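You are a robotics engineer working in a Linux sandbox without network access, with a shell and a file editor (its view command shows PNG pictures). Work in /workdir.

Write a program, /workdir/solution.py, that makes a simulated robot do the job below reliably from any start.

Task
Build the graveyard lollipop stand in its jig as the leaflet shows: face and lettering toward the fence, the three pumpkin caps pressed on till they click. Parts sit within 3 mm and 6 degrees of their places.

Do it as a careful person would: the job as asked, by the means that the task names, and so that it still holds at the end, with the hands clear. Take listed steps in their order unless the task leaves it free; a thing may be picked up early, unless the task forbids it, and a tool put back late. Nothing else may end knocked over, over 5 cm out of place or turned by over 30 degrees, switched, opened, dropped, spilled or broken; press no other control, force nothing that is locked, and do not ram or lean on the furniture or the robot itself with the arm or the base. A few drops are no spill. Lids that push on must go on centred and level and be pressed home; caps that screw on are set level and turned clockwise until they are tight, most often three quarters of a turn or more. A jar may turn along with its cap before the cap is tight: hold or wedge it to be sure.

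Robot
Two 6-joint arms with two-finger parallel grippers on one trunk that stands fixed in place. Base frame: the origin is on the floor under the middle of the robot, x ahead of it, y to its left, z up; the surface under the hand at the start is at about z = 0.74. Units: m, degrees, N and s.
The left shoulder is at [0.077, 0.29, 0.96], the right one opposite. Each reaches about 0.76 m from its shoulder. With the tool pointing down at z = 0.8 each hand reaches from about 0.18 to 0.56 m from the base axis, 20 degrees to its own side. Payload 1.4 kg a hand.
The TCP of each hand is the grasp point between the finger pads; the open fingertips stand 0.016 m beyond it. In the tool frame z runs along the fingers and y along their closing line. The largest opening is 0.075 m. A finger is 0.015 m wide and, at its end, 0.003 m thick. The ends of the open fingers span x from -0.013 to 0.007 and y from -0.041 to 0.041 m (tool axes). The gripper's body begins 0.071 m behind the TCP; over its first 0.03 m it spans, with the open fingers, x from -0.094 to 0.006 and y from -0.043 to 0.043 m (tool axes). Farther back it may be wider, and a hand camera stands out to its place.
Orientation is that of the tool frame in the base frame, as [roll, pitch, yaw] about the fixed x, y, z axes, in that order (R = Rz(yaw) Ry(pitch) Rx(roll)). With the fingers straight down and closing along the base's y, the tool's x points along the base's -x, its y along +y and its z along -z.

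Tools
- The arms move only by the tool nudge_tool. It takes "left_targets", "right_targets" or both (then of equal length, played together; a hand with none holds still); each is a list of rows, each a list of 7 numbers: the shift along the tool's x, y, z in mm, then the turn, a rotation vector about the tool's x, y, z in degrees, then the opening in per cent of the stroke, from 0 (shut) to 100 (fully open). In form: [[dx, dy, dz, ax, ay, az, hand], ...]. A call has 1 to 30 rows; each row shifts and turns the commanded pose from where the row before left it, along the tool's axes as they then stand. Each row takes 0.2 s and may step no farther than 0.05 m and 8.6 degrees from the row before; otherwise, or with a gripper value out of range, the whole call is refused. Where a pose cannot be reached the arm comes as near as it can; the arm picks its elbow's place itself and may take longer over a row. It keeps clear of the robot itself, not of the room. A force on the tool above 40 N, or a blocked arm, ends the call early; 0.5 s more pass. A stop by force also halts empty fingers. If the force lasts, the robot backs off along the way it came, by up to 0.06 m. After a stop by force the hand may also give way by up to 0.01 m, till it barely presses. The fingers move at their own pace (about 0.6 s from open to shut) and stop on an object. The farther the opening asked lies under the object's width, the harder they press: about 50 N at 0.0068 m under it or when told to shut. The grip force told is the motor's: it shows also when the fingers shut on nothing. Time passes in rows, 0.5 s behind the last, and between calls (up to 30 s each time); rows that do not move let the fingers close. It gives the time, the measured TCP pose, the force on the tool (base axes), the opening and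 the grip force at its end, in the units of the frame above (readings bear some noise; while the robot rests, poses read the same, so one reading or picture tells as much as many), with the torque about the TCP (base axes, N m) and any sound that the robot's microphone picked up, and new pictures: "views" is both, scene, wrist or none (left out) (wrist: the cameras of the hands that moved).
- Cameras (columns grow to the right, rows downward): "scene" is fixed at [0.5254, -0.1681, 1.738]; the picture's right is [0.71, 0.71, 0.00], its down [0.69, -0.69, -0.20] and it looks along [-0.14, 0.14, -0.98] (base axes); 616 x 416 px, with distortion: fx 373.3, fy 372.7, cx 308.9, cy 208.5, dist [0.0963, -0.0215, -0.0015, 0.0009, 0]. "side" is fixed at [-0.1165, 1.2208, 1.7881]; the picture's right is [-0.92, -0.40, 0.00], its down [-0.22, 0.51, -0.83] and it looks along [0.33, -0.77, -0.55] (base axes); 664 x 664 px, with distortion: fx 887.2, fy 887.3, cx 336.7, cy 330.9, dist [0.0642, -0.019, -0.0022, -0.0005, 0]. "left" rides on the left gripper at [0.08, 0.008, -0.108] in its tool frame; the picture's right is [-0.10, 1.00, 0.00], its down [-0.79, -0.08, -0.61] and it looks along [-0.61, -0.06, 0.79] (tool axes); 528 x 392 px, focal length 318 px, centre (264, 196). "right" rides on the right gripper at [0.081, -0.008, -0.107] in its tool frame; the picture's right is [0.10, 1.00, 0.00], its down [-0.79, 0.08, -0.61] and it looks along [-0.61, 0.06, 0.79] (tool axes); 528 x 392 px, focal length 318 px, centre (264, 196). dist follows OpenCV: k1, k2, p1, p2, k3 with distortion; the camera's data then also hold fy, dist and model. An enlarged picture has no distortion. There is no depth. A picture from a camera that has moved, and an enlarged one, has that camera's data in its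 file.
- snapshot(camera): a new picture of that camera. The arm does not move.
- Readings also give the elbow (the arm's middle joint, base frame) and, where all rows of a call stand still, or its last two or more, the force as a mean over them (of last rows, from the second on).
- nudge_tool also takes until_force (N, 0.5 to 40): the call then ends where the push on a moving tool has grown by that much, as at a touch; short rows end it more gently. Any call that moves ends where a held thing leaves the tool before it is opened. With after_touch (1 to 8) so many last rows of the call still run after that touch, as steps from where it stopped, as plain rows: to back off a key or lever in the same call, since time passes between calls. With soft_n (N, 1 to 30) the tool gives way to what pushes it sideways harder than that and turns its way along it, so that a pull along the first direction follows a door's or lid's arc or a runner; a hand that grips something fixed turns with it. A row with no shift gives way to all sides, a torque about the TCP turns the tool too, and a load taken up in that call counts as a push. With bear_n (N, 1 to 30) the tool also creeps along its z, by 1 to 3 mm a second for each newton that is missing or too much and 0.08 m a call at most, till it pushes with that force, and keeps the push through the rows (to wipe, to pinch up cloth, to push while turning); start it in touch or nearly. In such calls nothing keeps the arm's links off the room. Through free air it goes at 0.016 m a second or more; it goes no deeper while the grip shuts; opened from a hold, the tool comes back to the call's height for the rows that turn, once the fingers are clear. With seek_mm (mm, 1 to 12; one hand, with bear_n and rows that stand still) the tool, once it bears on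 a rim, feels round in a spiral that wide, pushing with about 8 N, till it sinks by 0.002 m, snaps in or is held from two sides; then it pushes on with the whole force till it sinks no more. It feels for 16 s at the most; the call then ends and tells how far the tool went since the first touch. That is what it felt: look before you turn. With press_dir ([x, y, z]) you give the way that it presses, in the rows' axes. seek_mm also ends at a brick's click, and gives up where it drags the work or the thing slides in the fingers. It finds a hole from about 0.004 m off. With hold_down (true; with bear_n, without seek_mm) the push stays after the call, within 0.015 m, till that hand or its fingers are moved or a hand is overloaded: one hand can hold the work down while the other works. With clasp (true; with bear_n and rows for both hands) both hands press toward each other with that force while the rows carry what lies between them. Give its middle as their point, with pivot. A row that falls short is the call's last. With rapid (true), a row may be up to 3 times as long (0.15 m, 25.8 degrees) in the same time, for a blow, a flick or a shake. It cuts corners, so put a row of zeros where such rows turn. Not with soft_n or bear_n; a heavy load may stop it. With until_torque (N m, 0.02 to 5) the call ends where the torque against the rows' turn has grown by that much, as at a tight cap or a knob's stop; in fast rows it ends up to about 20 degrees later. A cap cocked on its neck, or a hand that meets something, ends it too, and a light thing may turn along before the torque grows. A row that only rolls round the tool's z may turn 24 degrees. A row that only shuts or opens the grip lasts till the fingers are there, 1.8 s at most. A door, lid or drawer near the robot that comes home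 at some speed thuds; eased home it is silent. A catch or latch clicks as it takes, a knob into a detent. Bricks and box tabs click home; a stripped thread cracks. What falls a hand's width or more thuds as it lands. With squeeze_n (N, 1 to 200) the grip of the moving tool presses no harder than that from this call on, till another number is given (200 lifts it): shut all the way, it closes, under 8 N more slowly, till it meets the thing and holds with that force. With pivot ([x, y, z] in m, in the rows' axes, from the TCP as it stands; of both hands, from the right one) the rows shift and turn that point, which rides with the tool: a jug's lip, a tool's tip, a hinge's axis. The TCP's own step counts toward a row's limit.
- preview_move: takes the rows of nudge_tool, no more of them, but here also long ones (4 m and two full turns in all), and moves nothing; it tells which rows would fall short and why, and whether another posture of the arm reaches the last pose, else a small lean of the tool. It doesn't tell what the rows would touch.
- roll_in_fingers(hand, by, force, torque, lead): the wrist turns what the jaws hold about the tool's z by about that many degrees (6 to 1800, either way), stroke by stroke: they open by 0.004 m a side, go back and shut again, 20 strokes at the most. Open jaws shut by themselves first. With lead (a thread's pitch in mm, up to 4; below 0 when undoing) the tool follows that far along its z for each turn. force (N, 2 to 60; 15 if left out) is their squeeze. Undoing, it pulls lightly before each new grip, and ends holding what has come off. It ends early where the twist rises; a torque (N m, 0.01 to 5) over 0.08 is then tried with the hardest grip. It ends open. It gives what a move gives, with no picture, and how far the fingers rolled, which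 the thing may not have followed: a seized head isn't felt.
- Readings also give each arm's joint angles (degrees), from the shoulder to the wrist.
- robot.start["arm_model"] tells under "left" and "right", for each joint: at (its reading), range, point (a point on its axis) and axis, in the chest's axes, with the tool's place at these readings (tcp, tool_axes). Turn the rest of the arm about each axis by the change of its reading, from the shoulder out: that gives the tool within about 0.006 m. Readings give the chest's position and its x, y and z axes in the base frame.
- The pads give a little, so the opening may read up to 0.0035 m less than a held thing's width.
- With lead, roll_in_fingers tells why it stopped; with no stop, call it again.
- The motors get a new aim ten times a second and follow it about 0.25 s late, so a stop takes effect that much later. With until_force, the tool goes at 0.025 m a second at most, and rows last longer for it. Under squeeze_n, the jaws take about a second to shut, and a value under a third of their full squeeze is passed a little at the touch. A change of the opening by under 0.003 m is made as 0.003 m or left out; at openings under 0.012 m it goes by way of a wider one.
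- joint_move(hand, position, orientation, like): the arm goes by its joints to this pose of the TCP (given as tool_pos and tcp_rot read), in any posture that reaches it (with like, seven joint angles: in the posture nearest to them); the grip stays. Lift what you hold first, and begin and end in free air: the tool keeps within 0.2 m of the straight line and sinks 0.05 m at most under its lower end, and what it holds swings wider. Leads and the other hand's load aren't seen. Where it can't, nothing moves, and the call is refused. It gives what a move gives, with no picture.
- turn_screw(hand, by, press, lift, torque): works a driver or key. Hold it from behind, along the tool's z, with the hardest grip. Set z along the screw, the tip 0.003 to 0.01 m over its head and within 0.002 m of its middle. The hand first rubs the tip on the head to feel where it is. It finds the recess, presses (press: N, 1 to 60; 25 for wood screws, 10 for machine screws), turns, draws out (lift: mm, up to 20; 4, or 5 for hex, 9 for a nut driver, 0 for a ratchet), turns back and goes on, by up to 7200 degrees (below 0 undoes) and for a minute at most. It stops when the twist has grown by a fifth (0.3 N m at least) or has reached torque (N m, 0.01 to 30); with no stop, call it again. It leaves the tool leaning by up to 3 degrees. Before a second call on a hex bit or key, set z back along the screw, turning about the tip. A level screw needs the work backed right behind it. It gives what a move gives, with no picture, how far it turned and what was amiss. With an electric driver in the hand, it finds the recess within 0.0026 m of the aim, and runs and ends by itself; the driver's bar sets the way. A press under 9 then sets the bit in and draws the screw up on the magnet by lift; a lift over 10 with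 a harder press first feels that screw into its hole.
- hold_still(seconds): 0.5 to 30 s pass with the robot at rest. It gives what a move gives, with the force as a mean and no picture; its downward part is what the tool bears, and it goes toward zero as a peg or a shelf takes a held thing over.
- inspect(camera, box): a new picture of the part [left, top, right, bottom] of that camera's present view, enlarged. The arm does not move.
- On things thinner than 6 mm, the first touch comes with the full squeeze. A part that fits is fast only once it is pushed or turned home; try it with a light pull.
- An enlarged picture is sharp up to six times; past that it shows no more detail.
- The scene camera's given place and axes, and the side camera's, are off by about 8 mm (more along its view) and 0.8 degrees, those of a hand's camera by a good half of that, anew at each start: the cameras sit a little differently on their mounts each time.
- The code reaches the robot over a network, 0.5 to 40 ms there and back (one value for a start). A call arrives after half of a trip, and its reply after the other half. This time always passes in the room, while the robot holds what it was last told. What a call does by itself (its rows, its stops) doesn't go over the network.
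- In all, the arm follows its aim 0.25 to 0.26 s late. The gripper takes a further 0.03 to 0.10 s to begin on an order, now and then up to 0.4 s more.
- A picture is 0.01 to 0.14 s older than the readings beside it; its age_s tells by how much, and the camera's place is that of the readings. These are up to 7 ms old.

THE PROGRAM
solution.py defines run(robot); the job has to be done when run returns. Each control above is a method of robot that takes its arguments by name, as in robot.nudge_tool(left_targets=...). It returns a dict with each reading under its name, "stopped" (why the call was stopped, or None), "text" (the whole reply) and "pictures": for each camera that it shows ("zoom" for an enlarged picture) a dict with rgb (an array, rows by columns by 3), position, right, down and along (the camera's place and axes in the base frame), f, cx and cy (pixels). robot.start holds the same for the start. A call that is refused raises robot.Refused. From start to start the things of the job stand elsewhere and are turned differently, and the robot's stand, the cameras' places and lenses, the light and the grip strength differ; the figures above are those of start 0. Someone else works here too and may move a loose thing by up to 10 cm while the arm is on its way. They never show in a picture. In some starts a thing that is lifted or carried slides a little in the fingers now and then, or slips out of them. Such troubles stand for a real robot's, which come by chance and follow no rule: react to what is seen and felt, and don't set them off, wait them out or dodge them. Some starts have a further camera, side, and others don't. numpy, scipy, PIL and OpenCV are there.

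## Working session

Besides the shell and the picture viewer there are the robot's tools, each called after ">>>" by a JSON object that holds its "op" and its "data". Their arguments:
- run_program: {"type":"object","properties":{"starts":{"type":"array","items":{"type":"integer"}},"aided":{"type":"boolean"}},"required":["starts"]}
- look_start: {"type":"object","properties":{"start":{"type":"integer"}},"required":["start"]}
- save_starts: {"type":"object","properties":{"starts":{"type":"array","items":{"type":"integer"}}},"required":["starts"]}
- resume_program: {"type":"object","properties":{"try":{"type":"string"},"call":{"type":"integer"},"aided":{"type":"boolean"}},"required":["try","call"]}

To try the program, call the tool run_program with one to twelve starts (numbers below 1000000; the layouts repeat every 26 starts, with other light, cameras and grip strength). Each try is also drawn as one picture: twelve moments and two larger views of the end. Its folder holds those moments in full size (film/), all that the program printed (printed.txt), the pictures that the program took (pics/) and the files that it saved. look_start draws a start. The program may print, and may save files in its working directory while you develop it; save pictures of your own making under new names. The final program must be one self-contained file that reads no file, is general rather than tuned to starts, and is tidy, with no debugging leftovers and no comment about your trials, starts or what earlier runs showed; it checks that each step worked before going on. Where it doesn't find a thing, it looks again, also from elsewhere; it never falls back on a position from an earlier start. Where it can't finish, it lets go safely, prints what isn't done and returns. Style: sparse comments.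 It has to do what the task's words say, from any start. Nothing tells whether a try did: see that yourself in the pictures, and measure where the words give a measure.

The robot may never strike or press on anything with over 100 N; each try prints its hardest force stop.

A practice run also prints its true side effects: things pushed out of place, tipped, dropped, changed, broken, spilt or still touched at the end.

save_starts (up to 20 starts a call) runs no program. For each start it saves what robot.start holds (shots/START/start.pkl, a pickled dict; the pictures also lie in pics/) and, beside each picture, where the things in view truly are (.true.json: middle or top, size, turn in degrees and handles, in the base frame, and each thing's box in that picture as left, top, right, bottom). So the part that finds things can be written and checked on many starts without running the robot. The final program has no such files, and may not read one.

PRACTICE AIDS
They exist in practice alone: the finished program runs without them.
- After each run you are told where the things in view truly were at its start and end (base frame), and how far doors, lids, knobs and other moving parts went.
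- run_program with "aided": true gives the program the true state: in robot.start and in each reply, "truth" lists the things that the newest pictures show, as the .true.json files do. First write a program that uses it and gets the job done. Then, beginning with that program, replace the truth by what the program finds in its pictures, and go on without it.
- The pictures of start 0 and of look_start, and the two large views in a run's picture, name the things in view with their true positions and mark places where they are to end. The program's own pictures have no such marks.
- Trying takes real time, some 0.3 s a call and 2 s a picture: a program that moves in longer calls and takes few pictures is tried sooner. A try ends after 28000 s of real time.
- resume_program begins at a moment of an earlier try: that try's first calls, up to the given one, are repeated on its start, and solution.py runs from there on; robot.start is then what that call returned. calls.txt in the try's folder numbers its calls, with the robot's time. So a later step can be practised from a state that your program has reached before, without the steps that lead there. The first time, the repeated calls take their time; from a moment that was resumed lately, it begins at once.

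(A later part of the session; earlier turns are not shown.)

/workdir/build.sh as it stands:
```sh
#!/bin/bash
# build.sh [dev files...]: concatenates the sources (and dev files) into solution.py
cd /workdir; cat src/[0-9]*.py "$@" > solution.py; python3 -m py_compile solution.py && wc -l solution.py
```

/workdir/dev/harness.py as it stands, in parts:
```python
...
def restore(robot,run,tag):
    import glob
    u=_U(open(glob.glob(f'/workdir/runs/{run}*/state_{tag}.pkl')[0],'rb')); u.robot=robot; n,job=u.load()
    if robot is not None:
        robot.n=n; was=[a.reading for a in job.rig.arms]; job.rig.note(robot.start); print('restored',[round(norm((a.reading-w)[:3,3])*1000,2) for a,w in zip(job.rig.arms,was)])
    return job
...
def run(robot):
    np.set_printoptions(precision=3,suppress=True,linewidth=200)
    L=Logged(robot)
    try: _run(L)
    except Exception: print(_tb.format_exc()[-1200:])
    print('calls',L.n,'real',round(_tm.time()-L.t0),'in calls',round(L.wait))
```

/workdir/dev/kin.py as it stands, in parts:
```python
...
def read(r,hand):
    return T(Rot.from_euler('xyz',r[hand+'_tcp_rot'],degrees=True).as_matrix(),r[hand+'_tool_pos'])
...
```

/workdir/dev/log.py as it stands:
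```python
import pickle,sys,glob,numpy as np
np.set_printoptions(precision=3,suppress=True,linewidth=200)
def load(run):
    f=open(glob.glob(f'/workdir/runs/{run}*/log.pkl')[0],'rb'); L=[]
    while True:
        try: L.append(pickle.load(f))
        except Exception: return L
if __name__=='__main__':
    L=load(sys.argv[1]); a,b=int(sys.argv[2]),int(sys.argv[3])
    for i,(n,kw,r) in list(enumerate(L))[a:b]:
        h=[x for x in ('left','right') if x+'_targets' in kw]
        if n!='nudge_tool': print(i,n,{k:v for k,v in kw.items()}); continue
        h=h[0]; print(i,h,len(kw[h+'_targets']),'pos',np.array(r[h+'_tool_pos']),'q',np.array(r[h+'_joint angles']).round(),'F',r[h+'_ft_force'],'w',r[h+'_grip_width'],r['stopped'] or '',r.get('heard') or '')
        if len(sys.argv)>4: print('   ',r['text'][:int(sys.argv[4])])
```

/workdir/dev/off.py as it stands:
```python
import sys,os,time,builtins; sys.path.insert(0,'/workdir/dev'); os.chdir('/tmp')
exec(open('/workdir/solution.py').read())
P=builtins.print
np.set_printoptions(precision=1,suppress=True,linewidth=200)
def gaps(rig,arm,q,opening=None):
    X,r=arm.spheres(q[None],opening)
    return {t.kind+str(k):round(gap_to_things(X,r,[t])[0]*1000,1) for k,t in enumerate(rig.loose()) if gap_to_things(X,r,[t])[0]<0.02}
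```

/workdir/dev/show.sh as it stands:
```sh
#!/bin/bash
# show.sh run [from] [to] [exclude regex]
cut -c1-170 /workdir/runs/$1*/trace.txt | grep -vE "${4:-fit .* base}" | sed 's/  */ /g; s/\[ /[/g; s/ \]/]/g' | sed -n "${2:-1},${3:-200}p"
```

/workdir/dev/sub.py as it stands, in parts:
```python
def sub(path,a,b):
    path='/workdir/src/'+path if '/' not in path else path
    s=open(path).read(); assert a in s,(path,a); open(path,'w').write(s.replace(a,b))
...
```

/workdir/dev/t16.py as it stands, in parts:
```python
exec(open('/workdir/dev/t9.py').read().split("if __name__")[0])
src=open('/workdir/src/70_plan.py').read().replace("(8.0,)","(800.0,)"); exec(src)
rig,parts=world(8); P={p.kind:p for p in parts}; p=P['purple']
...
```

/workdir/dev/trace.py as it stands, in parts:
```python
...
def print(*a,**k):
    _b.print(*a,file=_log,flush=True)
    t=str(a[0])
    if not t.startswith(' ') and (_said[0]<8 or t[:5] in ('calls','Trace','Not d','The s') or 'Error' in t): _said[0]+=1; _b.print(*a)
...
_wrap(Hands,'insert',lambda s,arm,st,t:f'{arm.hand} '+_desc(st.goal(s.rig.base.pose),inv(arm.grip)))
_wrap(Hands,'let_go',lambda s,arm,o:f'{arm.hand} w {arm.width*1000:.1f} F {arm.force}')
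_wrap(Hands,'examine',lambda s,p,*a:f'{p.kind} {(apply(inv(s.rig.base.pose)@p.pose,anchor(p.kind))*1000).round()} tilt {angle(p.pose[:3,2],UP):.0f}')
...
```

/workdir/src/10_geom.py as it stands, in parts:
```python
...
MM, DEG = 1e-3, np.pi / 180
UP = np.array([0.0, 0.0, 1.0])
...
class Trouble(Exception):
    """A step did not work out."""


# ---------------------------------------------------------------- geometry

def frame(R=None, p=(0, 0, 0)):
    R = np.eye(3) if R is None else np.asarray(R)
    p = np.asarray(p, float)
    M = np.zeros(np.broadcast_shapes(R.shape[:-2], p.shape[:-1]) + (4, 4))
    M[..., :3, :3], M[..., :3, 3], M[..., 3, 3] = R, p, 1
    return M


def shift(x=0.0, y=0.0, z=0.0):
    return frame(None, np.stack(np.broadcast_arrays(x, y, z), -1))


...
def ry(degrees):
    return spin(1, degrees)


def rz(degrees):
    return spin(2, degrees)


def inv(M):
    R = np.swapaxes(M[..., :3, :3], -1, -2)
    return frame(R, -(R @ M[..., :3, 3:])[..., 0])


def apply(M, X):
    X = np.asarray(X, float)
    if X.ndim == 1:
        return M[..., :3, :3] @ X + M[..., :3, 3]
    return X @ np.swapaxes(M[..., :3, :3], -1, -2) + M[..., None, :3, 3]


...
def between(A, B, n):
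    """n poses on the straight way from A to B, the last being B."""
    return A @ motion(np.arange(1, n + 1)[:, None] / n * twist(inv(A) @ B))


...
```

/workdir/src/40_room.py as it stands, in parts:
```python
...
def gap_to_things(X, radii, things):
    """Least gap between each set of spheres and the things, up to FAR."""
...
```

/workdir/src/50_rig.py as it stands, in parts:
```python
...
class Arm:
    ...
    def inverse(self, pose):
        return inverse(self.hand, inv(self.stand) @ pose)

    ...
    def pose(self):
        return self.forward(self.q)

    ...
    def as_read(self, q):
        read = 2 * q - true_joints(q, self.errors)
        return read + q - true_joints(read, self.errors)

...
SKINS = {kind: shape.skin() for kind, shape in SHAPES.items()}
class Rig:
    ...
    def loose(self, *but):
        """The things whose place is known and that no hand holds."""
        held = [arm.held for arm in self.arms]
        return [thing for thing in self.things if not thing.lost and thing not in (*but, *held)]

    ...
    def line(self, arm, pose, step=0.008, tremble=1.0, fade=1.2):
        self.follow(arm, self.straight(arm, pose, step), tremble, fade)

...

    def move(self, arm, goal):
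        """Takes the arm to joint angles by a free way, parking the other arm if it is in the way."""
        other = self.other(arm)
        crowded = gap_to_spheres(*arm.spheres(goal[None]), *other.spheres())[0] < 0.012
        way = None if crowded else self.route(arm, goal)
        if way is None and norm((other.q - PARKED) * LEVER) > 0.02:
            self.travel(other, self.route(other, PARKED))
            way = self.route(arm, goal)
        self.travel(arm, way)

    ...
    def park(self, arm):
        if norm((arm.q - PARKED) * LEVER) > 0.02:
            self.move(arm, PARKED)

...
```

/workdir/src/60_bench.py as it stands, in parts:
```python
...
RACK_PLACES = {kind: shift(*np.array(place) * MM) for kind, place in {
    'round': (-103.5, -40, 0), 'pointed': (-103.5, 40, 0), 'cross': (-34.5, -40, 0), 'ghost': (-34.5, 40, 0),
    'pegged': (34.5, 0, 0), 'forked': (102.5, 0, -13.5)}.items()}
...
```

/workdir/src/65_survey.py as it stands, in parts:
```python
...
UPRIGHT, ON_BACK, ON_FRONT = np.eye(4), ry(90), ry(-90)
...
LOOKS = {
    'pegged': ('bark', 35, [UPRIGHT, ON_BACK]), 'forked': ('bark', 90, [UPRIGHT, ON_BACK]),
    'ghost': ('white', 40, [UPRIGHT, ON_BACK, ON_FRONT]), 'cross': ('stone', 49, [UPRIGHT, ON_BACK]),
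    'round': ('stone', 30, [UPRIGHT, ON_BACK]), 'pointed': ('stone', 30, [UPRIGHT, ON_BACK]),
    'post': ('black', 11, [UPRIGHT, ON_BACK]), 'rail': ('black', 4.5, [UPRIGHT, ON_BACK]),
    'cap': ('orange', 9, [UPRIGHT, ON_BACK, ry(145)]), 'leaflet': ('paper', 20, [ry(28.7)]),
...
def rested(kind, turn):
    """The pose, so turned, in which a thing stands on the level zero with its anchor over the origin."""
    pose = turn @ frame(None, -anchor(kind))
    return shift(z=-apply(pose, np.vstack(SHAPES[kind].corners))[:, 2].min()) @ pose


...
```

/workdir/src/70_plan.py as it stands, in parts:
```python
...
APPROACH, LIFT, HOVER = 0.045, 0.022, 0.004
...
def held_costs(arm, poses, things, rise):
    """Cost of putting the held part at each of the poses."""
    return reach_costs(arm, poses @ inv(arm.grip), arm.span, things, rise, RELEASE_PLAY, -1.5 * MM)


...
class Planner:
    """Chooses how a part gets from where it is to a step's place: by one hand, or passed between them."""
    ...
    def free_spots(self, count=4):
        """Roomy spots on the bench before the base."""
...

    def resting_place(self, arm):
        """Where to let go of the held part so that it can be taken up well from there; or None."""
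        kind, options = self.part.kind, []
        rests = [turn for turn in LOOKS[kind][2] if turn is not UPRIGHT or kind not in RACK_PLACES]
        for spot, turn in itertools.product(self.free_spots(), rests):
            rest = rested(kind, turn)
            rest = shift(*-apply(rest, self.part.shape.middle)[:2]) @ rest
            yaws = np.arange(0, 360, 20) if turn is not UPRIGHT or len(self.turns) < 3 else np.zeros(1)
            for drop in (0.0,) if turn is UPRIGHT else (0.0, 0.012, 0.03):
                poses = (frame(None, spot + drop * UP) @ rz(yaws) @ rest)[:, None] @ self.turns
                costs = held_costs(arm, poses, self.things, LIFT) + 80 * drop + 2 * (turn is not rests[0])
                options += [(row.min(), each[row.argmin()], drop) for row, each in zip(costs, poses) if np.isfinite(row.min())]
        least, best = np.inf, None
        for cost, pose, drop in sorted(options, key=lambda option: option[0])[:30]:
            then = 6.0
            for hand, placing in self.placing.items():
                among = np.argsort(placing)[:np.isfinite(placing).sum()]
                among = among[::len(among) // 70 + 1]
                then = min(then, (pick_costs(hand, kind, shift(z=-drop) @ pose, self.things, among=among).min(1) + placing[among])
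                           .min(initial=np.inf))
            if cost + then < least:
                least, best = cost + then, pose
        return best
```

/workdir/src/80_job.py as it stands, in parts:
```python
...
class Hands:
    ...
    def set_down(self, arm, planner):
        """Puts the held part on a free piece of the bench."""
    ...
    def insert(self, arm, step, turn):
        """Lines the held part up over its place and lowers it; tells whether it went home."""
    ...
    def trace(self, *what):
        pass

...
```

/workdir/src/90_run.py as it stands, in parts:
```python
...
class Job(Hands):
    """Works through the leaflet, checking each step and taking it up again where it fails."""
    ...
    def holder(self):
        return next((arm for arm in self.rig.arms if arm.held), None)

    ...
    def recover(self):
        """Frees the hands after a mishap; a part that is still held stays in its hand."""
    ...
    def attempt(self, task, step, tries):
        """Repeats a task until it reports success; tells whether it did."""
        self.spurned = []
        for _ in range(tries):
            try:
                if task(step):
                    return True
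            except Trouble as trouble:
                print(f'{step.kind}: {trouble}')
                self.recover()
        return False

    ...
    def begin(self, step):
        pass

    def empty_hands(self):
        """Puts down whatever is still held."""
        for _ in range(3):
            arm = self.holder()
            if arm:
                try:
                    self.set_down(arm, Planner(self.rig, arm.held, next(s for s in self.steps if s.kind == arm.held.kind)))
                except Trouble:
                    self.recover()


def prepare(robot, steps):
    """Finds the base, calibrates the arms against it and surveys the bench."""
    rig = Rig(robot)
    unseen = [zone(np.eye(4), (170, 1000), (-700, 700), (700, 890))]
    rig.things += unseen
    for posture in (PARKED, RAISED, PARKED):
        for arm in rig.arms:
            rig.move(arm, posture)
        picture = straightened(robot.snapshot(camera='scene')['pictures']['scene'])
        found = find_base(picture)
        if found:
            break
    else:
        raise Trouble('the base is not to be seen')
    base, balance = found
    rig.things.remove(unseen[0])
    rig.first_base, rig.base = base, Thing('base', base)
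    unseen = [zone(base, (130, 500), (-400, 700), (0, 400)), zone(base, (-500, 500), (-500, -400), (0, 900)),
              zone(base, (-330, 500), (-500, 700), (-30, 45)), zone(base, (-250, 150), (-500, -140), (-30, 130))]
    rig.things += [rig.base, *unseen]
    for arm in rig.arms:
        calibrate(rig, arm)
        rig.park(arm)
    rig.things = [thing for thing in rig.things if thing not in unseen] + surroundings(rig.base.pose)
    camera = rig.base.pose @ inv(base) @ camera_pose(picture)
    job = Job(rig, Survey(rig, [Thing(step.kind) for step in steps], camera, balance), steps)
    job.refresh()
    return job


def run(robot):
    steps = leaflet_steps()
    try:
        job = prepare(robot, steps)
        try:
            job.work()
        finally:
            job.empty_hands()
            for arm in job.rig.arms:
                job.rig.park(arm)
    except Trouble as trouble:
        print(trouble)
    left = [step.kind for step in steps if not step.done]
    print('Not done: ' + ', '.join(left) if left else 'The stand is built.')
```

>>> {"op": "run_program", "data": {"starts": [1,2,3,4,6,7]}}

```text
start 1: the program ran to its end; ended at 461 s after 217 calls; force stops 0; side effects: gy tree low is still touched; picture: runs/028_start1/film.png
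truly, at the start (base frame, m): pegged tree half middle [0.452, -0.39, 0.816], turned -87.0 degrees; forked tree half middle [0.52, -0.386, 0.817], turned -87.0 degrees; round gravestone middle [0.314, -0.439, 0.782], turned -87.0 degrees; cross gravestone middle [0.384, -0.434, 0.788], turned -87.0 degrees; pointed gravestone middle [0.31, -0.359, 0.786], turned -87.0 degrees; plywood ghost middle [0.379, -0.355, 0.796], turned -87.0 degrees; fence post middle [0.269, -0.121, 0.768], turned -66.0 degrees; fence post middle [0.603, -0.067, 0.768], turned -179.0 degrees; fence post middle [0.624, -0.156, 0.768], turned 122.0 degrees; fence rail middle [0.349, -0.167, 0.756], turned -76.0 degrees; yellow ball lollipop middle [0.613, 0.104, 0.748], turned -101.0 degrees; purple ball lollipop middle [0.25, 0.193, 0.748], turned 70.0 degrees; red ball lollipop middle [0.337, 0.003, 0.748], turned 98.0 degrees; pumpkin cap middle [0.379, 0.174, 0.771], turned -90.0 degrees; pumpkin cap middle [0.444, 0.174, 0.771], turned -90.0 degrees; pumpkin cap middle [0.509, 0.174, 0.771], turned -90.0 degrees
truly, at the end (base frame, m): pegged tree half middle [0.232, -0.296, 1.021], turned 1.0 degrees; forked tree half middle [0.52, -0.386, 0.817], turned -87.0 degrees; round gravestone middle [0.314, -0.439, 0.782], turned -87.0 degrees; cross gravestone middle [0.384, -0.434, 0.788], turned -87.0 degrees; pointed gravestone middle [0.31, -0.359, 0.786], turned -87.0 degrees; plywood ghost middle [0.379, -0.355, 0.796], turned -87.0 degrees; fence post middle [0.269, -0.121, 0.768], turned -66.0 degrees; fence post middle [0.261, 0.085, 0.768], turned -86.0 degrees; fence post middle [0.624, -0.156, 0.768], turned 122.0 degrees; fence rail middle [0.349, -0.167, 0.756], turned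 -76.0 degrees; yellow ball lollipop middle [0.613, 0.104, 0.748], turned -101.0 degrees; purple ball lollipop middle [0.25, 0.193, 0.748], turned 70.0 degrees; red ball lollipop middle [0.337, 0.003, 0.748], turned 98.0 degrees; pumpkin cap middle [0.379, 0.174, 0.771], turned -90.0 degrees; pumpkin cap middle [0.444, 0.174, 0.771], turned -90.0 degrees; pumpkin cap middle [0.509, 0.174, 0.771], turned -90.0 degrees
call last):
  File "solution.py", line 2626, in run
    try: _run(L)
         ~~~~^^^
  File "solution.py", line 2518, in run
    job.work()
    ~~~~~~~~^^
  File "solution.py", line 2590, in _w
    def _w(s): checkpoint(s,'w'); _work(s)
                                  ~~~~~^^^
  File "solution.py", line 2460, in work
    step.done = self.attempt(self.build, step, 14)
                ~~~~~~~~~~~~^^^^^^^^^^^^^^^^^^^^^^
  File "solution.py", line 2279, in attempt
    if task(step):
       ~~~~^^^^^^
  File "solution.py", line 2429, in build
    return self.place(self.holder(), step) and self.check(step)
           ~~~~~~~~~~^^^^^^^^^^^^^^^^^^^^^
  File "solution.py", line 2405, in place
    self.release(arm, step)
    ~~~~~~~~~~~~^^^^^^^^^^^
  File "solution.py", line 2391, in release
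    self.let_go(arm, arm.span + RELEASE_PLAY, step.kind not in STICK_HOLES)
    ~~~~~~~~~~~^^^^^^^^^^^^^^^^^^^^^^^^^^^^^^^^^^^^^^^^^^^^^^^^^^^^^^^^^^^^
  File "solution.py", line 2566, in g
    print(f'  [{self.rig.robot.n}] {name}',show(self,*a,**k)); return f(self,*a,**k)
                                           ~~~~^^^^^^^^^^^^^
TypeError: <lambda>() takes 3 positional arguments but 4 were given

calls 217 real 444 in calls 363

start 2: the program ran to its end; ended at 468 s after 206 calls; force stops 0; side effects: gy tree low is still touched; picture: runs/028_start2/film.png
truly, at the start (base frame, m): pegged tree half middle [0.565, -0.381, 0.816], turned -93.0 degrees; forked tree half middle [0.633, -0.384, 0.817], turned -93.0 degrees; round gravestone middle [0.423, -0.414, 0.782], turned -93.0 degrees; cross gravestone middle [0.493, -0.417, 0.788], turned -93.0 degrees; pointed gravestone middle [0.427, -0.334, 0.786], turned -93.0 degrees; plywood ghost middle [0.497, -0.338, 0.796], turned -93.0 degrees; fence post middle [0.638, 0.163, 0.768], turned -25.0 degrees; fence post middle [0.727, 0.242, 0.768], turned 159.0 degrees; fence post middle [0.681, 0.228, 0.768], turned 67.0 degrees; fence rail middle [0.428, -0.106, 0.756], turned -94.0 degrees; yellow ball lollipop middle [0.684, 0.075, 0.748], turned -36.0 degrees; purple ball lollipop middle [0.315, 0.151, 0.748], turned -125.0 degrees; red ball lollipop middle [0.369, -0.221, 0.748], turned -178.0 degrees; pumpkin cap middle [0.429, 0.224, 0.771], turned -90.0 degrees; pumpkin cap middle [0.494, 0.224, 0.771], turned -90.0 degrees; pumpkin cap middle [0.559, 0.224, 0.771], turned -90.0 degrees
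truly, at the end (base frame, m): pegged tree half middle [0.187, -0.299, 1.028], turned 178.0 degrees; forked tree half middle [0.633, -0.384, 0.817], turned -93.0 degrees; round gravestone middle [0.423, -0.414, 0.782], turned -93.0 degrees; cross gravestone middle [0.493, -0.417, 0.788], turned -93.0 degrees; pointed gravestone middle [0.427, -0.334, 0.786], turned -93.0 degrees; plywood ghost middle [0.497, -0.338, 0.796], turned -93.0 degrees; fence post middle [0.638, 0.163, 0.768], turned -25.0 degrees; fence post middle [0.727, 0.242, 0.768], turned 159.0 degrees; fence post middle [0.681, 0.228, 0.768], turned 67.0 degrees; fence rail middle [0.428, -0.106, 0.756], turned -94.0 degrees; yellow ball lollipop middle [0.298, -0.063, 0.748], turned -171.0 degrees; purple ball lollipop middle [0.315, 0.151, 0.748], turned -125.0 degrees; red ball lollipop middle [0.369, -0.221, 0.748], turned -178.0 degrees; pumpkin cap middle [0.429, 0.224, 0.771], turned -90.0 degrees; pumpkin cap middle [0.494, 0.224, 0.771], turned -90.0 degrees; pumpkin cap middle [0.559, 0.224, 0.771], turned -90.0 degrees
call last):
  File "solution.py", line 2626, in run
    try: _run(L)
         ~~~~^^^
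  File "solution.py", line 2518, in run
    job.work()
    ~~~~~~~~^^
  File "solution.py", line 2590, in _w
    def _w(s): checkpoint(s,'w'); _work(s)
                                  ~~~~~^^^
  File "solution.py", line 2460, in work
    step.done = self.attempt(self.build, step, 14)
                ~~~~~~~~~~~~^^^^^^^^^^^^^^^^^^^^^^
  File "solution.py", line 2279, in attempt
    if task(step):
       ~~~~^^^^^^
  File "solution.py", line 2429, in build
    return self.place(self.holder(), step) and self.check(step)
           ~~~~~~~~~~^^^^^^^^^^^^^^^^^^^^^
  File "solution.py", line 2405, in place
    self.release(arm, step)
    ~~~~~~~~~~~~^^^^^^^^^^^
  File "solution.py", line 2391, in release
    self.let_go(arm, arm.span + RELEASE_PLAY, step.kind not in STICK_HOLES)
    ~~~~~~~~~~~^^^^^^^^^^^^^^^^^^^^^^^^^^^^^^^^^^^^^^^^^^^^^^^^^^^^^^^^^^^^
  File "solution.py", line 2566, in g
    print(f'  [{self.rig.robot.n}] {name}',show(self,*a,**k)); return f(self,*a,**k)
                                           ~~~~^^^^^^^^^^^^^
TypeError: <lambda>() takes 3 positional arguments but 4 were given

calls 206 real 482 in calls 378

start 3: the program ran to its end; ended at 352 s after 153 calls; force stops 0; side effects: gy tree low is still touched; picture: runs/028_start3/film.png
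truly, at the start (base frame, m): pegged tree half middle [0.56, -0.38, 0.816], turned -88.0 degrees; forked tree half middle [0.628, -0.378, 0.817], turned -88.0 degrees; round gravestone middle [0.421, -0.423, 0.782], turned -88.0 degrees; cross gravestone middle [0.491, -0.422, 0.788], turned -88.0 degrees; pointed gravestone middle [0.419, -0.344, 0.786], turned -88.0 degrees; plywood ghost middle [0.489, -0.342, 0.796], turned -88.0 degrees; fence post middle [0.263, 0.248, 0.768], turned -112.0 degrees; fence post middle [0.733, 0.091, 0.768], turned -108.0 degrees; fence post middle [0.712, 0.194, 0.768], turned 66.0 degrees; fence rail middle [0.436, -0.118, 0.756], turned -89.0 degrees; yellow ball lollipop middle [0.389, -0.044, 0.748], turned -42.0 degrees; purple ball lollipop middle [0.308, -0.171, 0.748], turned -94.0 degrees; red ball lollipop middle [0.363, -0.102, 0.748], turned 108.0 degrees; pumpkin cap middle [0.391, 0.209, 0.771], turned -88.0 degrees; pumpkin cap middle [0.455, 0.211, 0.771], turned -88.0 degrees; pumpkin cap middle [0.52, 0.213, 0.771], turned -88.0 degrees
truly, at the end (base frame, m): pegged tree half middle [0.168, -0.302, 1.028], turned 178.0 degrees; forked tree half middle [0.628, -0.378, 0.817], turned -88.0 degrees; round gravestone middle [0.421, -0.423, 0.782], turned -88.0 degrees; cross gravestone middle [0.491, -0.422, 0.788], turned -88.0 degrees; pointed gravestone middle [0.419, -0.344, 0.786], turned -88.0 degrees; plywood ghost middle [0.489, -0.342, 0.796], turned -88.0 degrees; fence post middle [0.263, 0.248, 0.768], turned -112.0 degrees; fence post middle [0.733, 0.091, 0.768], turned -108.0 degrees; fence post middle [0.712, 0.194, 0.768], turned 66.0 degrees; fence rail middle [0.436, -0.118, 0.756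], turned -89.0 degrees; yellow ball lollipop middle [0.389, -0.044, 0.748], turned -42.0 degrees; purple ball lollipop middle [0.308, -0.171, 0.748], turned -94.0 degrees; red ball lollipop middle [0.363, -0.102, 0.748], turned 108.0 degrees; pumpkin cap middle [0.391, 0.209, 0.771], turned -88.0 degrees; pumpkin cap middle [0.455, 0.211, 0.771], turned -88.0 degrees; pumpkin cap middle [0.52, 0.213, 0.771], turned -88.0 degrees
call last):
  File "solution.py", line 2626, in run
    try: _run(L)
         ~~~~^^^
  File "solution.py", line 2518, in run
    job.work()
    ~~~~~~~~^^
  File "solution.py", line 2590, in _w
    def _w(s): checkpoint(s,'w'); _work(s)
                                  ~~~~~^^^
  File "solution.py", line 2460, in work
    step.done = self.attempt(self.build, step, 14)
                ~~~~~~~~~~~~^^^^^^^^^^^^^^^^^^^^^^
  File "solution.py", line 2279, in attempt
    if task(step):
       ~~~~^^^^^^
  File "solution.py", line 2429, in build
    return self.place(self.holder(), step) and self.check(step)
           ~~~~~~~~~~^^^^^^^^^^^^^^^^^^^^^
  File "solution.py", line 2405, in place
    self.release(arm, step)
    ~~~~~~~~~~~~^^^^^^^^^^^
  File "solution.py", line 2391, in release
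    self.let_go(arm, arm.span + RELEASE_PLAY, step.kind not in STICK_HOLES)
    ~~~~~~~~~~~^^^^^^^^^^^^^^^^^^^^^^^^^^^^^^^^^^^^^^^^^^^^^^^^^^^^^^^^^^^^
  File "solution.py", line 2566, in g
    print(f'  [{self.rig.robot.n}] {name}',show(self,*a,**k)); return f(self,*a,**k)
                                           ~~~~^^^^^^^^^^^^^
TypeError: <lambda>() takes 3 positional arguments but 4 were given

calls 153 real 339 in calls 269

start 4: the program ran to its end; ended at 630 s after 271 calls; force stops 0; side effects: none; picture: runs/028_start4/film.png
truly, at the start (base frame, m): pegged tree half middle [0.616, -0.364, 0.816], turned -93.0 degrees; forked tree half middle [0.684, -0.367, 0.817], turned -93.0 degrees; round gravestone middle [0.475, -0.397, 0.782], turned -93.0 degrees; cross gravestone middle [0.545, -0.4, 0.788], turned -93.0 degrees; pointed gravestone middle [0.478, -0.317, 0.786], turned -93.0 degrees; plywood ghost middle [0.548, -0.321, 0.796], turned -93.0 degrees; fence post middle [0.42, -0.113, 0.768], turned 100.0 degrees; fence post middle [0.369, -0.055, 0.768], turned -16.0 degrees; fence post middle [0.736, 0.014, 0.768], turned -140.0 degrees; fence rail middle [0.48, -0.094, 0.756], turned -88.0 degrees; yellow ball lollipop middle [0.332, 0.049, 0.748], turned 67.0 degrees; purple ball lollipop middle [0.761, 0.187, 0.748], turned 40.0 degrees; red ball lollipop middle [0.429, 0.037, 0.748], turned -146.0 degrees; pumpkin cap middle [0.479, 0.224, 0.771], turned -90.0 degrees; pumpkin cap middle [0.544, 0.224, 0.771], turned -90.0 degrees; pumpkin cap middle [0.609, 0.224, 0.771], turned -90.0 degrees
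truly, at the end (base frame, m): pegged tree half middle [0.317, -0.281, 0.744], turned -29.0 degrees; forked tree half middle [0.684, -0.367, 0.817], turned -93.0 degrees; round gravestone middle [0.475, -0.397, 0.782], turned -93.0 degrees; cross gravestone middle [0.545, -0.4, 0.788], turned -93.0 degrees; pointed gravestone middle [0.478, -0.317, 0.786], turned -93.0 degrees; plywood ghost middle [0.548, -0.321, 0.796], turned -93.0 degrees; fence post middle [0.42, -0.113, 0.768], turned 100.0 degrees; fence post middle [0.369, -0.055, 0.768], turned -16.0 degrees; fence post middle [0.313, -0.152, 0.768], turned -157.0 degrees; fence rail middle [0.48, -0.094, 0.756], turned -88.0 degrees; yellow ball lollipop middle [0.332, 0.049, 0.748], turned 67.0 degrees; purple ball lollipop middle [0.329, 0.192, 0.748], turned -177.0 degrees; red ball lollipop middle [0.429, 0.037, 0.748], turned -146.0 degrees; pumpkin cap middle [0.479, 0.224, 0.771], turned -90.0 degrees; pumpkin cap middle [0.544, 0.224, 0.771], turned -90.0 degrees; pumpkin cap middle [0.609, 0.224, 0.771], turned -90.0 degrees
call last):
  File "solution.py", line 2626, in run
    try: _run(L)
         ~~~~^^^
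  File "solution.py", line 2518, in run
    job.work()
    ~~~~~~~~^^
  File "solution.py", line 2590, in _w
    def _w(s): checkpoint(s,'w'); _work(s)
                                  ~~~~~^^^
  File "solution.py", line 2460, in work
    step.done = self.attempt(self.build, step, 14)
                ~~~~~~~~~~~~^^^^^^^^^^^^^^^^^^^^^^
  File "solution.py", line 2279, in attempt
    if task(step):
       ~~~~^^^^^^
  File "solution.py", line 2429, in build
    return self.place(self.holder(), step) and self.check(step)
           ~~~~~~~~~~^^^^^^^^^^^^^^^^^^^^^
  File "solution.py", line 2405, in place
    self.release(arm, step)
    ~~~~~~~~~~~~^^^^^^^^^^^
  File "solution.py", line 2391, in release
    self.let_go(arm, arm.span + RELEASE_PLAY, step.kind not in STICK_HOLES)
    ~~~~~~~~~~~^^^^^^^^^^^^^^^^^^^^^^^^^^^^^^^^^^^^^^^^^^^^^^^^^^^^^^^^^^^^
  File "solution.py", line 2566, in g
    print(f'  [{self.rig.robot.n}] {name}',show(self,*a,**k)); return f(self,*a,**k)
                                           ~~~~^^^^^^^^^^^^^
TypeError: <lambda>() takes 3 positional arguments but 4 were given

calls 271 real 580 in calls 463

start 6: the program ran to its end; ended at 401 s after 173 calls; force stops 0; side effects: gy base tipped; gy pop purple on the floor; gy base was pushed out of place; gy tree low is still touched; picture: runs/028_start6/film.png
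truly, at the start (base frame, m): pegged tree half middle [0.519, -0.308, 0.816], turned -98.0 degrees; forked tree half middle [0.587, -0.318, 0.817], turned -98.0 degrees; round gravestone middle [0.375, -0.329, 0.782], turned -98.0 degrees; cross gravestone middle [0.445, -0.339, 0.788], turned -98.0 degrees; pointed gravestone middle [0.386, -0.25, 0.786], turned -98.0 degrees; plywood ghost middle [0.455, -0.259, 0.796], turned -98.0 degrees; fence post middle [0.606, 0.25, 0.747], turned 84.0 degrees; fence post middle [0.366, 0.03, 0.768], turned 149.0 degrees; fence post middle [0.691, 0.086, 0.768], turned 119.0 degrees; fence rail middle [0.423, -0.035, 0.756], turned -90.0 degrees; yellow ball lollipop middle [0.659, 0.177, 0.748], turned 23.0 degrees; purple ball lollipop middle [0.358, -0.095, 0.748], turned 167.0 degrees; red ball lollipop middle [0.297, 0.093, 0.748], turned 72.0 degrees; pumpkin cap middle [0.4, 0.284, 0.771], turned -92.0 degrees; pumpkin cap middle [0.465, 0.282, 0.771], turned -92.0 degrees; pumpkin cap middle [0.53, 0.279, 0.771], turned -92.0 degrees
truly, at the end (base frame, m): pegged tree half middle [0.164, -0.299, 1.015], turned 179.0 degrees; forked tree half middle [0.587, -0.318, 0.817], turned -98.0 degrees; round gravestone middle [0.375, -0.329, 0.782], turned -98.0 degrees; cross gravestone middle [0.445, -0.339, 0.788], turned -98.0 degrees; pointed gravestone middle [0.386, -0.25, 0.786], turned -98.0 degrees; plywood ghost middle [0.455, -0.259, 0.796], turned -98.0 degrees; fence post middle [0.606, 0.25, 0.747], turned 84.0 degrees; fence post middle [0.366, 0.03, 0.768], turned 149.0 degrees; fence post middle [0.691, 0.086, 0.768], turned 119.0 degrees; fence rail middle [0.362, -0.062, 0.752], turned -115.0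 degrees; yellow ball lollipop middle [0.659, 0.177, 0.748], turned 23.0 degrees; purple ball lollipop middle [0.049, -0.418, 0.009], turned -119.0 degrees; red ball lollipop middle [0.297, 0.093, 0.748], turned 72.0 degrees; pumpkin cap middle [0.4, 0.284, 0.771], turned -92.0 degrees; pumpkin cap middle [0.465, 0.282, 0.771], turned -92.0 degrees; pumpkin cap middle [0.53, 0.279, 0.771], turned -92.0 degrees
call last):
  File "solution.py", line 2626, in run
    try: _run(L)
         ~~~~^^^
  File "solution.py", line 2518, in run
    job.work()
    ~~~~~~~~^^
  File "solution.py", line 2590, in _w
    def _w(s): checkpoint(s,'w'); _work(s)
                                  ~~~~~^^^
  File "solution.py", line 2460, in work
    step.done = self.attempt(self.build, step, 14)
                ~~~~~~~~~~~~^^^^^^^^^^^^^^^^^^^^^^
  File "solution.py", line 2279, in attempt
    if task(step):
       ~~~~^^^^^^
  File "solution.py", line 2429, in build
    return self.place(self.holder(), step) and self.check(step)
           ~~~~~~~~~~^^^^^^^^^^^^^^^^^^^^^
  File "solution.py", line 2405, in place
    self.release(arm, step)
    ~~~~~~~~~~~~^^^^^^^^^^^
  File "solution.py", line 2391, in release
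    self.let_go(arm, arm.span + RELEASE_PLAY, step.kind not in STICK_HOLES)
    ~~~~~~~~~~~^^^^^^^^^^^^^^^^^^^^^^^^^^^^^^^^^^^^^^^^^^^^^^^^^^^^^^^^^^^^
  File "solution.py", line 2566, in g
    print(f'  [{self.rig.robot.n}] {name}',show(self,*a,**k)); return f(self,*a,**k)
                                           ~~~~^^^^^^^^^^^^^
TypeError: <lambda>() takes 3 positional arguments but 4 were given

calls 173 real 433 in calls 355

start 7: the program ran to its end; ended at 381 s after 151 calls; force stops 0; side effects: none; picture: runs/028_start7/film.png
truly, at the start (base frame, m): pegged tree half middle [0.53, -0.331, 0.816], turned -97.0 degrees; forked tree half middle [0.598, -0.339, 0.817], turned -97.0 degrees; round gravestone middle [0.386, -0.353, 0.782], turned -97.0 degrees; cross gravestone middle [0.456, -0.362, 0.788], turned -97.0 degrees; pointed gravestone middle [0.396, -0.274, 0.786], turned -97.0 degrees; plywood ghost middle [0.465, -0.282, 0.796], turned -97.0 degrees; fence post middle [0.6, 0.181, 0.768], turned 179.0 degrees; fence post middle [0.359, 0.124, 0.768], turned 20.0 degrees; fence post middle [0.689, 0.038, 0.768], turned 138.0 degrees; fence rail middle [0.424, -0.083, 0.756], turned -89.0 degrees; yellow ball lollipop middle [0.621, 0.096, 0.748], turned 116.0 degrees; purple ball lollipop middle [0.66, 0.187, 0.748], turned -64.0 degrees; red ball lollipop middle [0.329, 0.037, 0.748], turned 45.0 degrees; pumpkin cap middle [0.429, 0.224, 0.771], turned -90.0 degrees; pumpkin cap middle [0.494, 0.224, 0.771], turned -90.0 degrees; pumpkin cap middle [0.559, 0.224, 0.771], turned -90.0 degrees
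truly, at the end (base frame, m): pegged tree half middle [0.265, -0.058, 0.744], turned -149.0 degrees; forked tree half middle [0.598, -0.339, 0.817], turned -97.0 degrees; round gravestone middle [0.386, -0.353, 0.782], turned -97.0 degrees; cross gravestone middle [0.456, -0.362, 0.788], turned -97.0 degrees; pointed gravestone middle [0.396, -0.274, 0.786], turned -97.0 degrees; plywood ghost middle [0.465, -0.282, 0.796], turned -97.0 degrees; fence post middle [0.6, 0.181, 0.768], turned 179.0 degrees; fence post middle [0.359, 0.124, 0.768], turned 20.0 degrees; fence post middle [0.689, 0.038, 0.768], turned 138.0 degrees; fence rail middle [0.424, -0.083, 0.756], turned -89.0 degrees; yellow ball lollipop middle [0.621, 0.096, 0.748], turned 116.0 degrees; purple ball lollipop middle [0.66, 0.187, 0.748], turned -64.0 degrees; red ball lollipop middle [0.329, 0.037, 0.748], turned 45.0 degrees; pumpkin cap middle [0.429, 0.224, 0.771], turned -90.0 degrees; pumpkin cap middle [0.494, 0.224, 0.771], turned -90.0 degrees; pumpkin cap middle [0.559, 0.224, 0.771], turned -90.0 degrees
call last):
  File "solution.py", line 2626, in run
    try: _run(L)
         ~~~~^^^
  File "solution.py", line 2518, in run
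    job.work()
    ~~~~~~~~^^
  File "solution.py", line 2590, in _w
    def _w(s): checkpoint(s,'w'); _work(s)
                                  ~~~~~^^^
  File "solution.py", line 2460, in work
    step.done = self.attempt(self.build, step, 14)
                ~~~~~~~~~~~~^^^^^^^^^^^^^^^^^^^^^^
  File "solution.py", line 2279, in attempt
    if task(step):
       ~~~~^^^^^^
  File "solution.py", line 2429, in build
    return self.place(self.holder(), step) and self.check(step)
           ~~~~~~~~~~^^^^^^^^^^^^^^^^^^^^^
  File "solution.py", line 2405, in place
    self.release(arm, step)
    ~~~~~~~~~~~~^^^^^^^^^^^
  File "solution.py", line 2391, in release
    self.let_go(arm, arm.span + RELEASE_PLAY, step.kind not in STICK_HOLES)
    ~~~~~~~~~~~^^^^^^^^^^^^^^^^^^^^^^^^^^^^^^^^^^^^^^^^^^^^^^^^^^^^^^^^^^^^
  File "solution.py", line 2566, in g
    print(f'  [{self.rig.robot.n}] {name}',show(self,*a,**k)); return f(self,*a,**k)
                                           ~~~~^^^^^^^^^^^^^
TypeError: <lambda>() takes 3 positional arguments but 4 were given

calls 151 real 350 in calls 256
```

```bash
cd /workdir && for s in 1 3 4 6; do echo "== $s"; dev/show.sh 028_start$s 1 300 "fit |lower|push |find |hover|survey|checkpoint|File|~~|\^\^|pushed|examine|result" | awk '/Traceback|call last/{exit} {print}' | cut -c1-120 | tail -14; done; python3 dev/log.py 028_start3 144 160 | cut -c1-170
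```

```text
== 1
 [124] present right
 [132] set_down right
 down 0 [2.4 -1.8 2.2 -0.3 -0.5 0.1] F [-0.3 -1. 1.6] w 14.0 
 [136] let_go right w 14.0 F [-0.3 -1. 1.6]
 STEP 0 pegged
 [165] pick right pegged w9 play 14 tilt 10 at [0. 32. 67.]
 shut [0.1 0. 0.1] [-0.4 0.8 -0.2 -0. 0.2 -0.1] F [0. 0.2 0.2] w 8.4 
 [177] insert right tilt 10 at [0. 32. 67.]
 [210] set_down right
 [210] recover 
 [211] set_down right
 [211] recover 
 [212] set_down right
 [212] recover 
== 3
 STEP 0 pegged
 [110] pick right pegged w9 play 14 tilt 30 at [-0. -3. 31.]
 shut [0. 0. 0.2] [-0. -0.3 0.1 0.1 0.1 0.1] F [2.1 0.9 -0.1] w 8.5 
 [122] insert right tilt 30 at [-0. -3. 31.]
 [146] set_down right
 [146] recover 
 [147] set_down right
 [147] recover 
 [148] set_down right
 [148] recover 
== 4
 [166] pick left post w8 play 29 tilt 67 at [-4. -1. 38.]
 shut [0.4 0. 0.5] [0.8 -0.9 0.1 0.2 0.2 0.1] F [-0.6 1.2 0.6] w 6.7 
 [179] present left
 [188] set_down left
 down 0 [3.3 -2.5 2.4 -0.6 -0.7 -0.1] F [-0.4 0.5 1.5] w 6.7 
 [195] let_go left w 6.7 F [-0.4 0.5 1.5]
 STEP 0 pegged
 [221] pick right pegged w58 play 14 tilt 60 at [4. -0. 118.]
 shut [1.5 -0. 0.5] [1.1 -0. 0.5 0.1 0. 0.2] F [0.2 0.3 0.7] w 58.0 
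 [234] insert right tilt 60 at [4. -0. 116.]
 circle 15.5 [-3.6 -0.9 11.5 -0.2 0.7 0.1] F [-0.6 -0.2 0.] w 58.0 
 [259] set_down right
 down 0 [2.2 -0.6 -0. -0.1 0.1 -0.2] F [-0.2 -0.9 -0.2] w 58.0 
 [265] let_go right w 58.0 F [-0.2 -0.9 -0.2]
== 6
 STEP 0 pegged
 [111] pick right pegged w9 play 14 tilt 30 at [0. -2. 31.]
 shut [0.9 -0. -1.9] [0.2 -0.4 -0.3 0.4 -0.3 0.4] F [0.6 -0.2 0.2] w 8.7 
 [123] insert right tilt 30 at [0. -2. 33.]
 circle 14.9 [-1.4 -0.2 18.1 0.1 0.3 -0.1] F [-0.1 0.3 -0.8] w 8.6 
 circle 14.2 [0.2 0.8 11.6 0.5 -0.1 0.1] F [1.3 -0.1 -0.1] w 8.6 
 [166] set_down right
 [166] recover 
 [167] set_down right
 [167] recover 
 [168] set_down right
 [168] recover 
144 right 10 pos [ 0.573 -0.178  0.818] q [-1. 72.  0. 40. 70. 57. 88.] F [1.2, 0.2, 1.3] w 0.0085  
145 right 7 pos [ 0.573 -0.178  0.816] q [-1. 71.  0. 41. 70. 57. 88.] F [-1.1, 0.7, 3.4] w 0.0085  
146 right 8 pos [ 0.574 -0.178  0.818] q [-1. 72.  0. 40. 70. 57. 88.] F [1.5, -0.3, -0.2] w 0.0085  
147 hold_still {'seconds': 0.5}
148 hold_still {'seconds': 0.5}
149 hold_still {'seconds': 0.5}
150 left 30 pos [0.197 0.299 1.026] q [  0. -48.   0. 124.  72.  90.  -1.] F [0.4, 0.1, -0.5] w 0.075  
151 left 6 pos [0.197 0.299 1.027] q [  1. -47.   0. 124.  72.  90.   0.] F [-0.1, 0.2, 0.0] w 0.075  
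152 right 30 pos [ 0.183 -0.299  1.018] q [ -2. -48.   0. 125.  75.  87.  -2.] F [1.0, 0.6, 2.4] w 0.0088  
153 right 4 pos [ 0.182 -0.299  1.018] q [ -2. -49.   0. 125.  75.  87.  -2.] F [1.5, 0.4, 0.1] w 0.0088  
```

```bash
cd /workdir && cat > /tmp/p.py <<'E'
import sys; sys.path.insert(0,'dev')
from sub import *
sub('dev/trace.py',"lambda s,arm,o:f'{arm.hand} w","lambda s,arm,*o:f'{arm.hand} w")
sub('dev/harness.py',"print(_tb.format_exc()[-1200:])","print('Traceback',_tb.format_exc()[-350:])")
sub('50_rig.py','''    def move(self, arm, goal):
        """Takes the arm to joint angles by a free way, parking the other arm if it is in the way."""
        other = self.other(arm)
''','''    def draw_out(self, arm):
        """Lifts the held part straight out of whatever it sits in."""
        lifts = shift(z=np.arange(0, 0.16, 0.005))
        lifts = lifts[np.isfinite(arm.inverse(lifts @ arm.pose)).all(1).cumprod() > 0]
        skins = apply(lifts @ arm.held.pose, SKINS[arm.held.kind])
        gaps = np.minimum(gap_to_things(skins, np.zeros(skins.shape[1]), self.loose()), 4 * MM)
        if len(gaps) and gaps[0] < 1 * MM:
            self.line(arm, lifts[gaps.argmax()] @ arm.pose, 0.004)

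    def move(self, arm, goal):
        """Takes the arm to joint angles by a free way, parking the other arm if it is in the way."""
        if not np.isfinite(goal).all():
            raise Trouble('out of reach')
        if arm.held:
            self.draw_out(arm)
        other = self.other(arm)
''')
sub('10_geom.py','''    """A step did not work out."""
''','''    """A step did not work out."""


MISHAPS = Trouble, ValueError, IndexError, cv2.error
''')
sub('90_run.py','''            except Trouble as trouble:
                print(f'{step.kind}: {trouble}')
''','''            except MISHAPS as trouble:
                print(f'{step.kind}: {trouble}')
                if not isinstance(trouble, Trouble): print('Traceback', _tb.format_exc()[-500:])  # dev
''')
between('90_run.py','    def empty_hands(self):','def prepare(','''    def empty_hands(self):
        """Puts down whatever is still held."""
        for _ in range(3):
            if self.holder():
                self.recover()
            arm = self.holder()
            if arm:
                step = next(step for step in self.steps if step.kind == arm.held.kind)
                with contextlib.suppress(*MISHAPS):
                    self.set_down(arm, Planner(self.rig, arm.held, step))


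''')
sub('90_run.py','''            for arm in job.rig.arms:
                job.rig.park(arm)
    except Trouble as trouble:''','''            for arm in job.rig.arms:
                if not arm.held:
                    job.rig.park(arm)
    except MISHAPS as trouble:''')
between('70_plan.py','    def resting_place(self, arm):','        least, best = np.inf, None\n        for cost, pose, drop','''    def ways_to_rest(self, arm, rests):
        """Cost, pose and height of release for the held part at the free spots, turned as in the rests."""
        options = []
        for spot, turn in itertools.product(self.free_spots(), rests):
            rest = rested(self.part.kind, turn)
            rest = shift(*-apply(rest, self.part.shape.middle)[:2]) @ rest
            yaws = np.arange(0, 360, 20) if turn is not UPRIGHT or len(self.turns) < 3 else np.zeros(1)
            for drop in (0.0,) if turn is UPRIGHT else (0.0, 0.012, 0.03):
                poses = (frame(None, spot + drop * UP) @ rz(yaws) @ rest)[:, None] @ self.turns
                costs = held_costs(arm, poses, self.things, LIFT) + 80 * drop + 2 * (turn is not rests[0])
                options += [(row.min(), each[row.argmin()], drop) for row, each in zip(costs, poses) if np.isfinite(row.min())]
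        return options

    def resting_place(self, arm):
        """Where to let go of the held part so that it can be taken up well from there; or None."""
        kind = self.part.kind
        options = self.ways_to_rest(arm, [turn for turn in LOOKS[kind][2] if turn is not UPRIGHT or kind not in RACK_PLACES])
        for lean in (70, 50, 25):
            options = options or self.ways_to_rest(arm, ry([lean, -lean, 180 - lean, lean - 180]))
''')
E
python3 /tmp/p.py && cat > dev/resume.py <<'E'


def prepare(robot, steps):
    run,tag,stop=open('/workdir/dev/resume.txt').read().split()
    job=restore(robot,run,tag); steps[:]=job.steps; begin=job.begin
    def b(step):
        if job.steps.index(step)>=int(stop): raise Trouble('stop')
        begin(step)
    Job.begin=lambda s,step:b(step)
    return job
E
grep checkpoint runs/028_start3/trace.txt; echo "028_start3 0 3" > dev/resume.txt; ./build.sh dev/trace.py dev/resume.py dev/harness.py && cat > /tmp/e.py <<'E'
exec(open('/workdir/dev/off.py').read())
job=restore(None,'027_start3',1); rig=job.rig; L,R=rig.arms
st=job.steps[0]; p=st.part
R.held=p; R.grip=inv(R.pose@shift(z=0.045))@p.pose; R.span=0.009; R.read=R.as_read(R.inverse(R.pose@shift(z=0.045)))
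rig.line=lambda arm,pose,*a: P('lift',(pose-arm.pose)[:3,3]*1000)
rig.draw_out(R)
t=time.time(); pose=Planner(rig,p,st).resting_place(R); P(pose[:3]*100,time.time()-t)
E
python3 /tmp/e.py
```

```text
  checkpoint w call 95
  checkpoint 0 call 95
    def _w(s): checkpoint(s,'w'); _work(s)
2664 solution.py
lift [ 0.  0. 20.]
[[ -5.9  98.5 -16.3  27.5]
 [-33.7 -17.4 -92.5  13.1]
 [-94.    0.   34.2  77.9]] 2.1797049045562744
```

>>> {"op": "resume_program", "data": {"try": "028_start3", "call": 95}}

```text
start 3: the program ran to its end; ended at 889 s after 330 calls; force stops 0; side effects: none; picture: runs/029_start3/film.png
truly, at the start (base frame, m): pegged tree half middle [0.56, -0.38, 0.816], turned -88.0 degrees; forked tree half middle [0.628, -0.378, 0.817], turned -88.0 degrees; round gravestone middle [0.421, -0.423, 0.782], turned -88.0 degrees; cross gravestone middle [0.491, -0.422, 0.788], turned -88.0 degrees; pointed gravestone middle [0.419, -0.344, 0.786], turned -88.0 degrees; plywood ghost middle [0.489, -0.342, 0.796], turned -88.0 degrees; fence post middle [0.263, 0.248, 0.768], turned -112.0 degrees; fence post middle [0.733, 0.091, 0.768], turned -108.0 degrees; fence post middle [0.712, 0.194, 0.768], turned 66.0 degrees; fence rail middle [0.436, -0.118, 0.756], turned -89.0 degrees; yellow ball lollipop middle [0.389, -0.044, 0.748], turned -42.0 degrees; purple ball lollipop middle [0.308, -0.171, 0.748], turned -94.0 degrees; red ball lollipop middle [0.363, -0.102, 0.748], turned 108.0 degrees; pumpkin cap middle [0.391, 0.209, 0.771], turned -88.0 degrees; pumpkin cap middle [0.455, 0.211, 0.771], turned -88.0 degrees; pumpkin cap middle [0.52, 0.213, 0.771], turned -88.0 degrees
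truly, at the end (base frame, m): pegged tree half middle [0.572, -0.175, 0.824], turned 90.0 degrees; forked tree half middle [0.572, -0.175, 0.839], turned 0.0 degrees; round gravestone middle [0.42, -0.423, 0.782], turned -88.0 degrees; cross gravestone middle [0.49, -0.421, 0.788], turned -88.0 degrees; pointed gravestone middle [0.418, -0.343, 0.786], turned -88.0 degrees; plywood ghost middle [0.488, -0.342, 0.796], turned -88.0 degrees; fence post middle [0.263, 0.248, 0.768], turned -112.0 degrees; fence post middle [0.733, 0.091, 0.768], turned -108.0 degrees; fence post middle [0.712, 0.194, 0.768], turned 66.0 degrees; fence rail middle [0.437, -0.118, 0.756], turned -90.0 degrees; yellow ball lollipop middle [0.601, 0.026, 0.8], turned -77.0 degrees; purple ball lollipop middle [0.308, -0.171, 0.748], turned -94.0 degrees; red ball lollipop middle [0.363, -0.102, 0.748], turned 108.0 degrees; pumpkin cap middle [0.391, 0.209, 0.771], turned -88.0 degrees; pumpkin cap middle [0.455, 0.211, 0.771], turned -88.0 degrees; pumpkin cap middle [0.52, 0.213, 0.771], turned -88.0 degrees
restored [np.float64(0.24), np.float64(0.28)]
stop
Not done: purple, red, ghost, round, pointed, cross, post, post, post, rail, cap, cap, cap
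calls 425 real 710 in calls 647
```

```bash
cd /workdir && dev/show.sh 029_start3 1 300 "fit |lower|push |find |survey|checkpoint|pushed|examine|shut|let_go" | cut -c1-120 | tail -28; ./build.sh dev/trace.py dev/harness.py
```

```text
 result 0.6 [0.3 -0.3 0.6 0.6 -0.6 -179.6] F [-0.1 0. 0.5] w 75.0 
 STEP 1 forked
 result 213.3 [-204.9 -56.1 -21.8 -0.2 0. -88.2] F [0. -0.4 0.9] w 75.0 
 [167] pick right forked w58 play 14 tilt 50 at [4. -0. 117.]
 [179] hand_over to left w9 tilt 80 at [0. 28. 71.] gap 3.1
 [201] insert left tilt 80 at [0. 28. 70.]
 hover [1.9 1. 140.] [1.9 1. 140. -0.1 -1. -0.1] F [0. 0.3 -1.3] w 8.0 
 hover [-1.4 0.2 133.6] [-1.4 0.2 133.6 0.1 0.1 -0.] F [-0.4 1.6 -0.3] w 8.0 
 hover [-0.3 0.3 133.1] [-0.3 0.3 133.1 0.2 0.1 0.2] F [0.9 -0.5 0.] w 8.0 
 circle 4.2 [0.3 -0.9 4.8 -0.2 -0.3 -0.2] F [0. 0. 0.2] w 8.0 
 circle 4.0 [1.2 -0.7 4.6 0.1 -0.6 0.1] F [0.1 0.1 0.2] w 8.0 
 hover [-1.3 -1.6 132.9] [-1.3 -1.6 132.9 1.3 0.1 1.1] F [0.5 -1.4 0.] w 8.0 
 hover [0.9 0.7 131.6] [0.9 0.7 131.6 -0.2 -0.1 -0.2] F [0.4 -0.2 -0.3] w 8.0 
 result 1.1 [-0.8 -1. 0.6 -0.3 0. -1.2] F [-1.4 1.3 -0.3] w 19.0 
 STEP 2 yellow
 result 230.4 [-177.8 -33.8 -4.7 93.7 40. -105.3] F [0.1 -1.2 -0.2] w 19.0 
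 [338] pick right yellow w4 play 14 tilt 3 at [-4. 0. 58.]
 [349] hand_over to left w26 tilt 60 at [-4. 2. 88.] gap 12.8
 [372] insert left tilt 60 at [-4. 2. 87.]
 hover [-0.1 0.5 36.1] [-0.1 0.5 36.1 -0.1 -0.4 0.7] F [0.2 0.9 -0.3] w 24.0 
 hover [-0.2 0.1 22.4] [-0.2 0.1 22.4 0.2 -0.3 2.2] F [0.6 -0.3 -0.2] w 24.0 
 circle 19.9 [2.2 -0.6 17.7 -0.3 -0.2 -0.] F [-0.6 -0.5 0.2] w 24.0 
 plumb [0.4 -0.5 0.] [0.4 -0.2 0.3 0. -0.3 179.8] F [-0.3 0.5 -0.4] w 24.0 
 plumb [-0.3 -0.3 0.] [-0.5 0.1 0.3 0.2 -0.4 179.5] F [-0.3 -0.2 -0.2] w 24.0 
 result 1.3 [-0.3 -0.3 0.4 0.6 -1.7 179.9] F [0.3 -0.1 -0.5] w 35.5 
stop
Not done: purple, red, ghost, round, pointed, cross, post, post, post, rail, cap, cap, cap
calls 425 real 710 in calls 647
2654 solution.py
```

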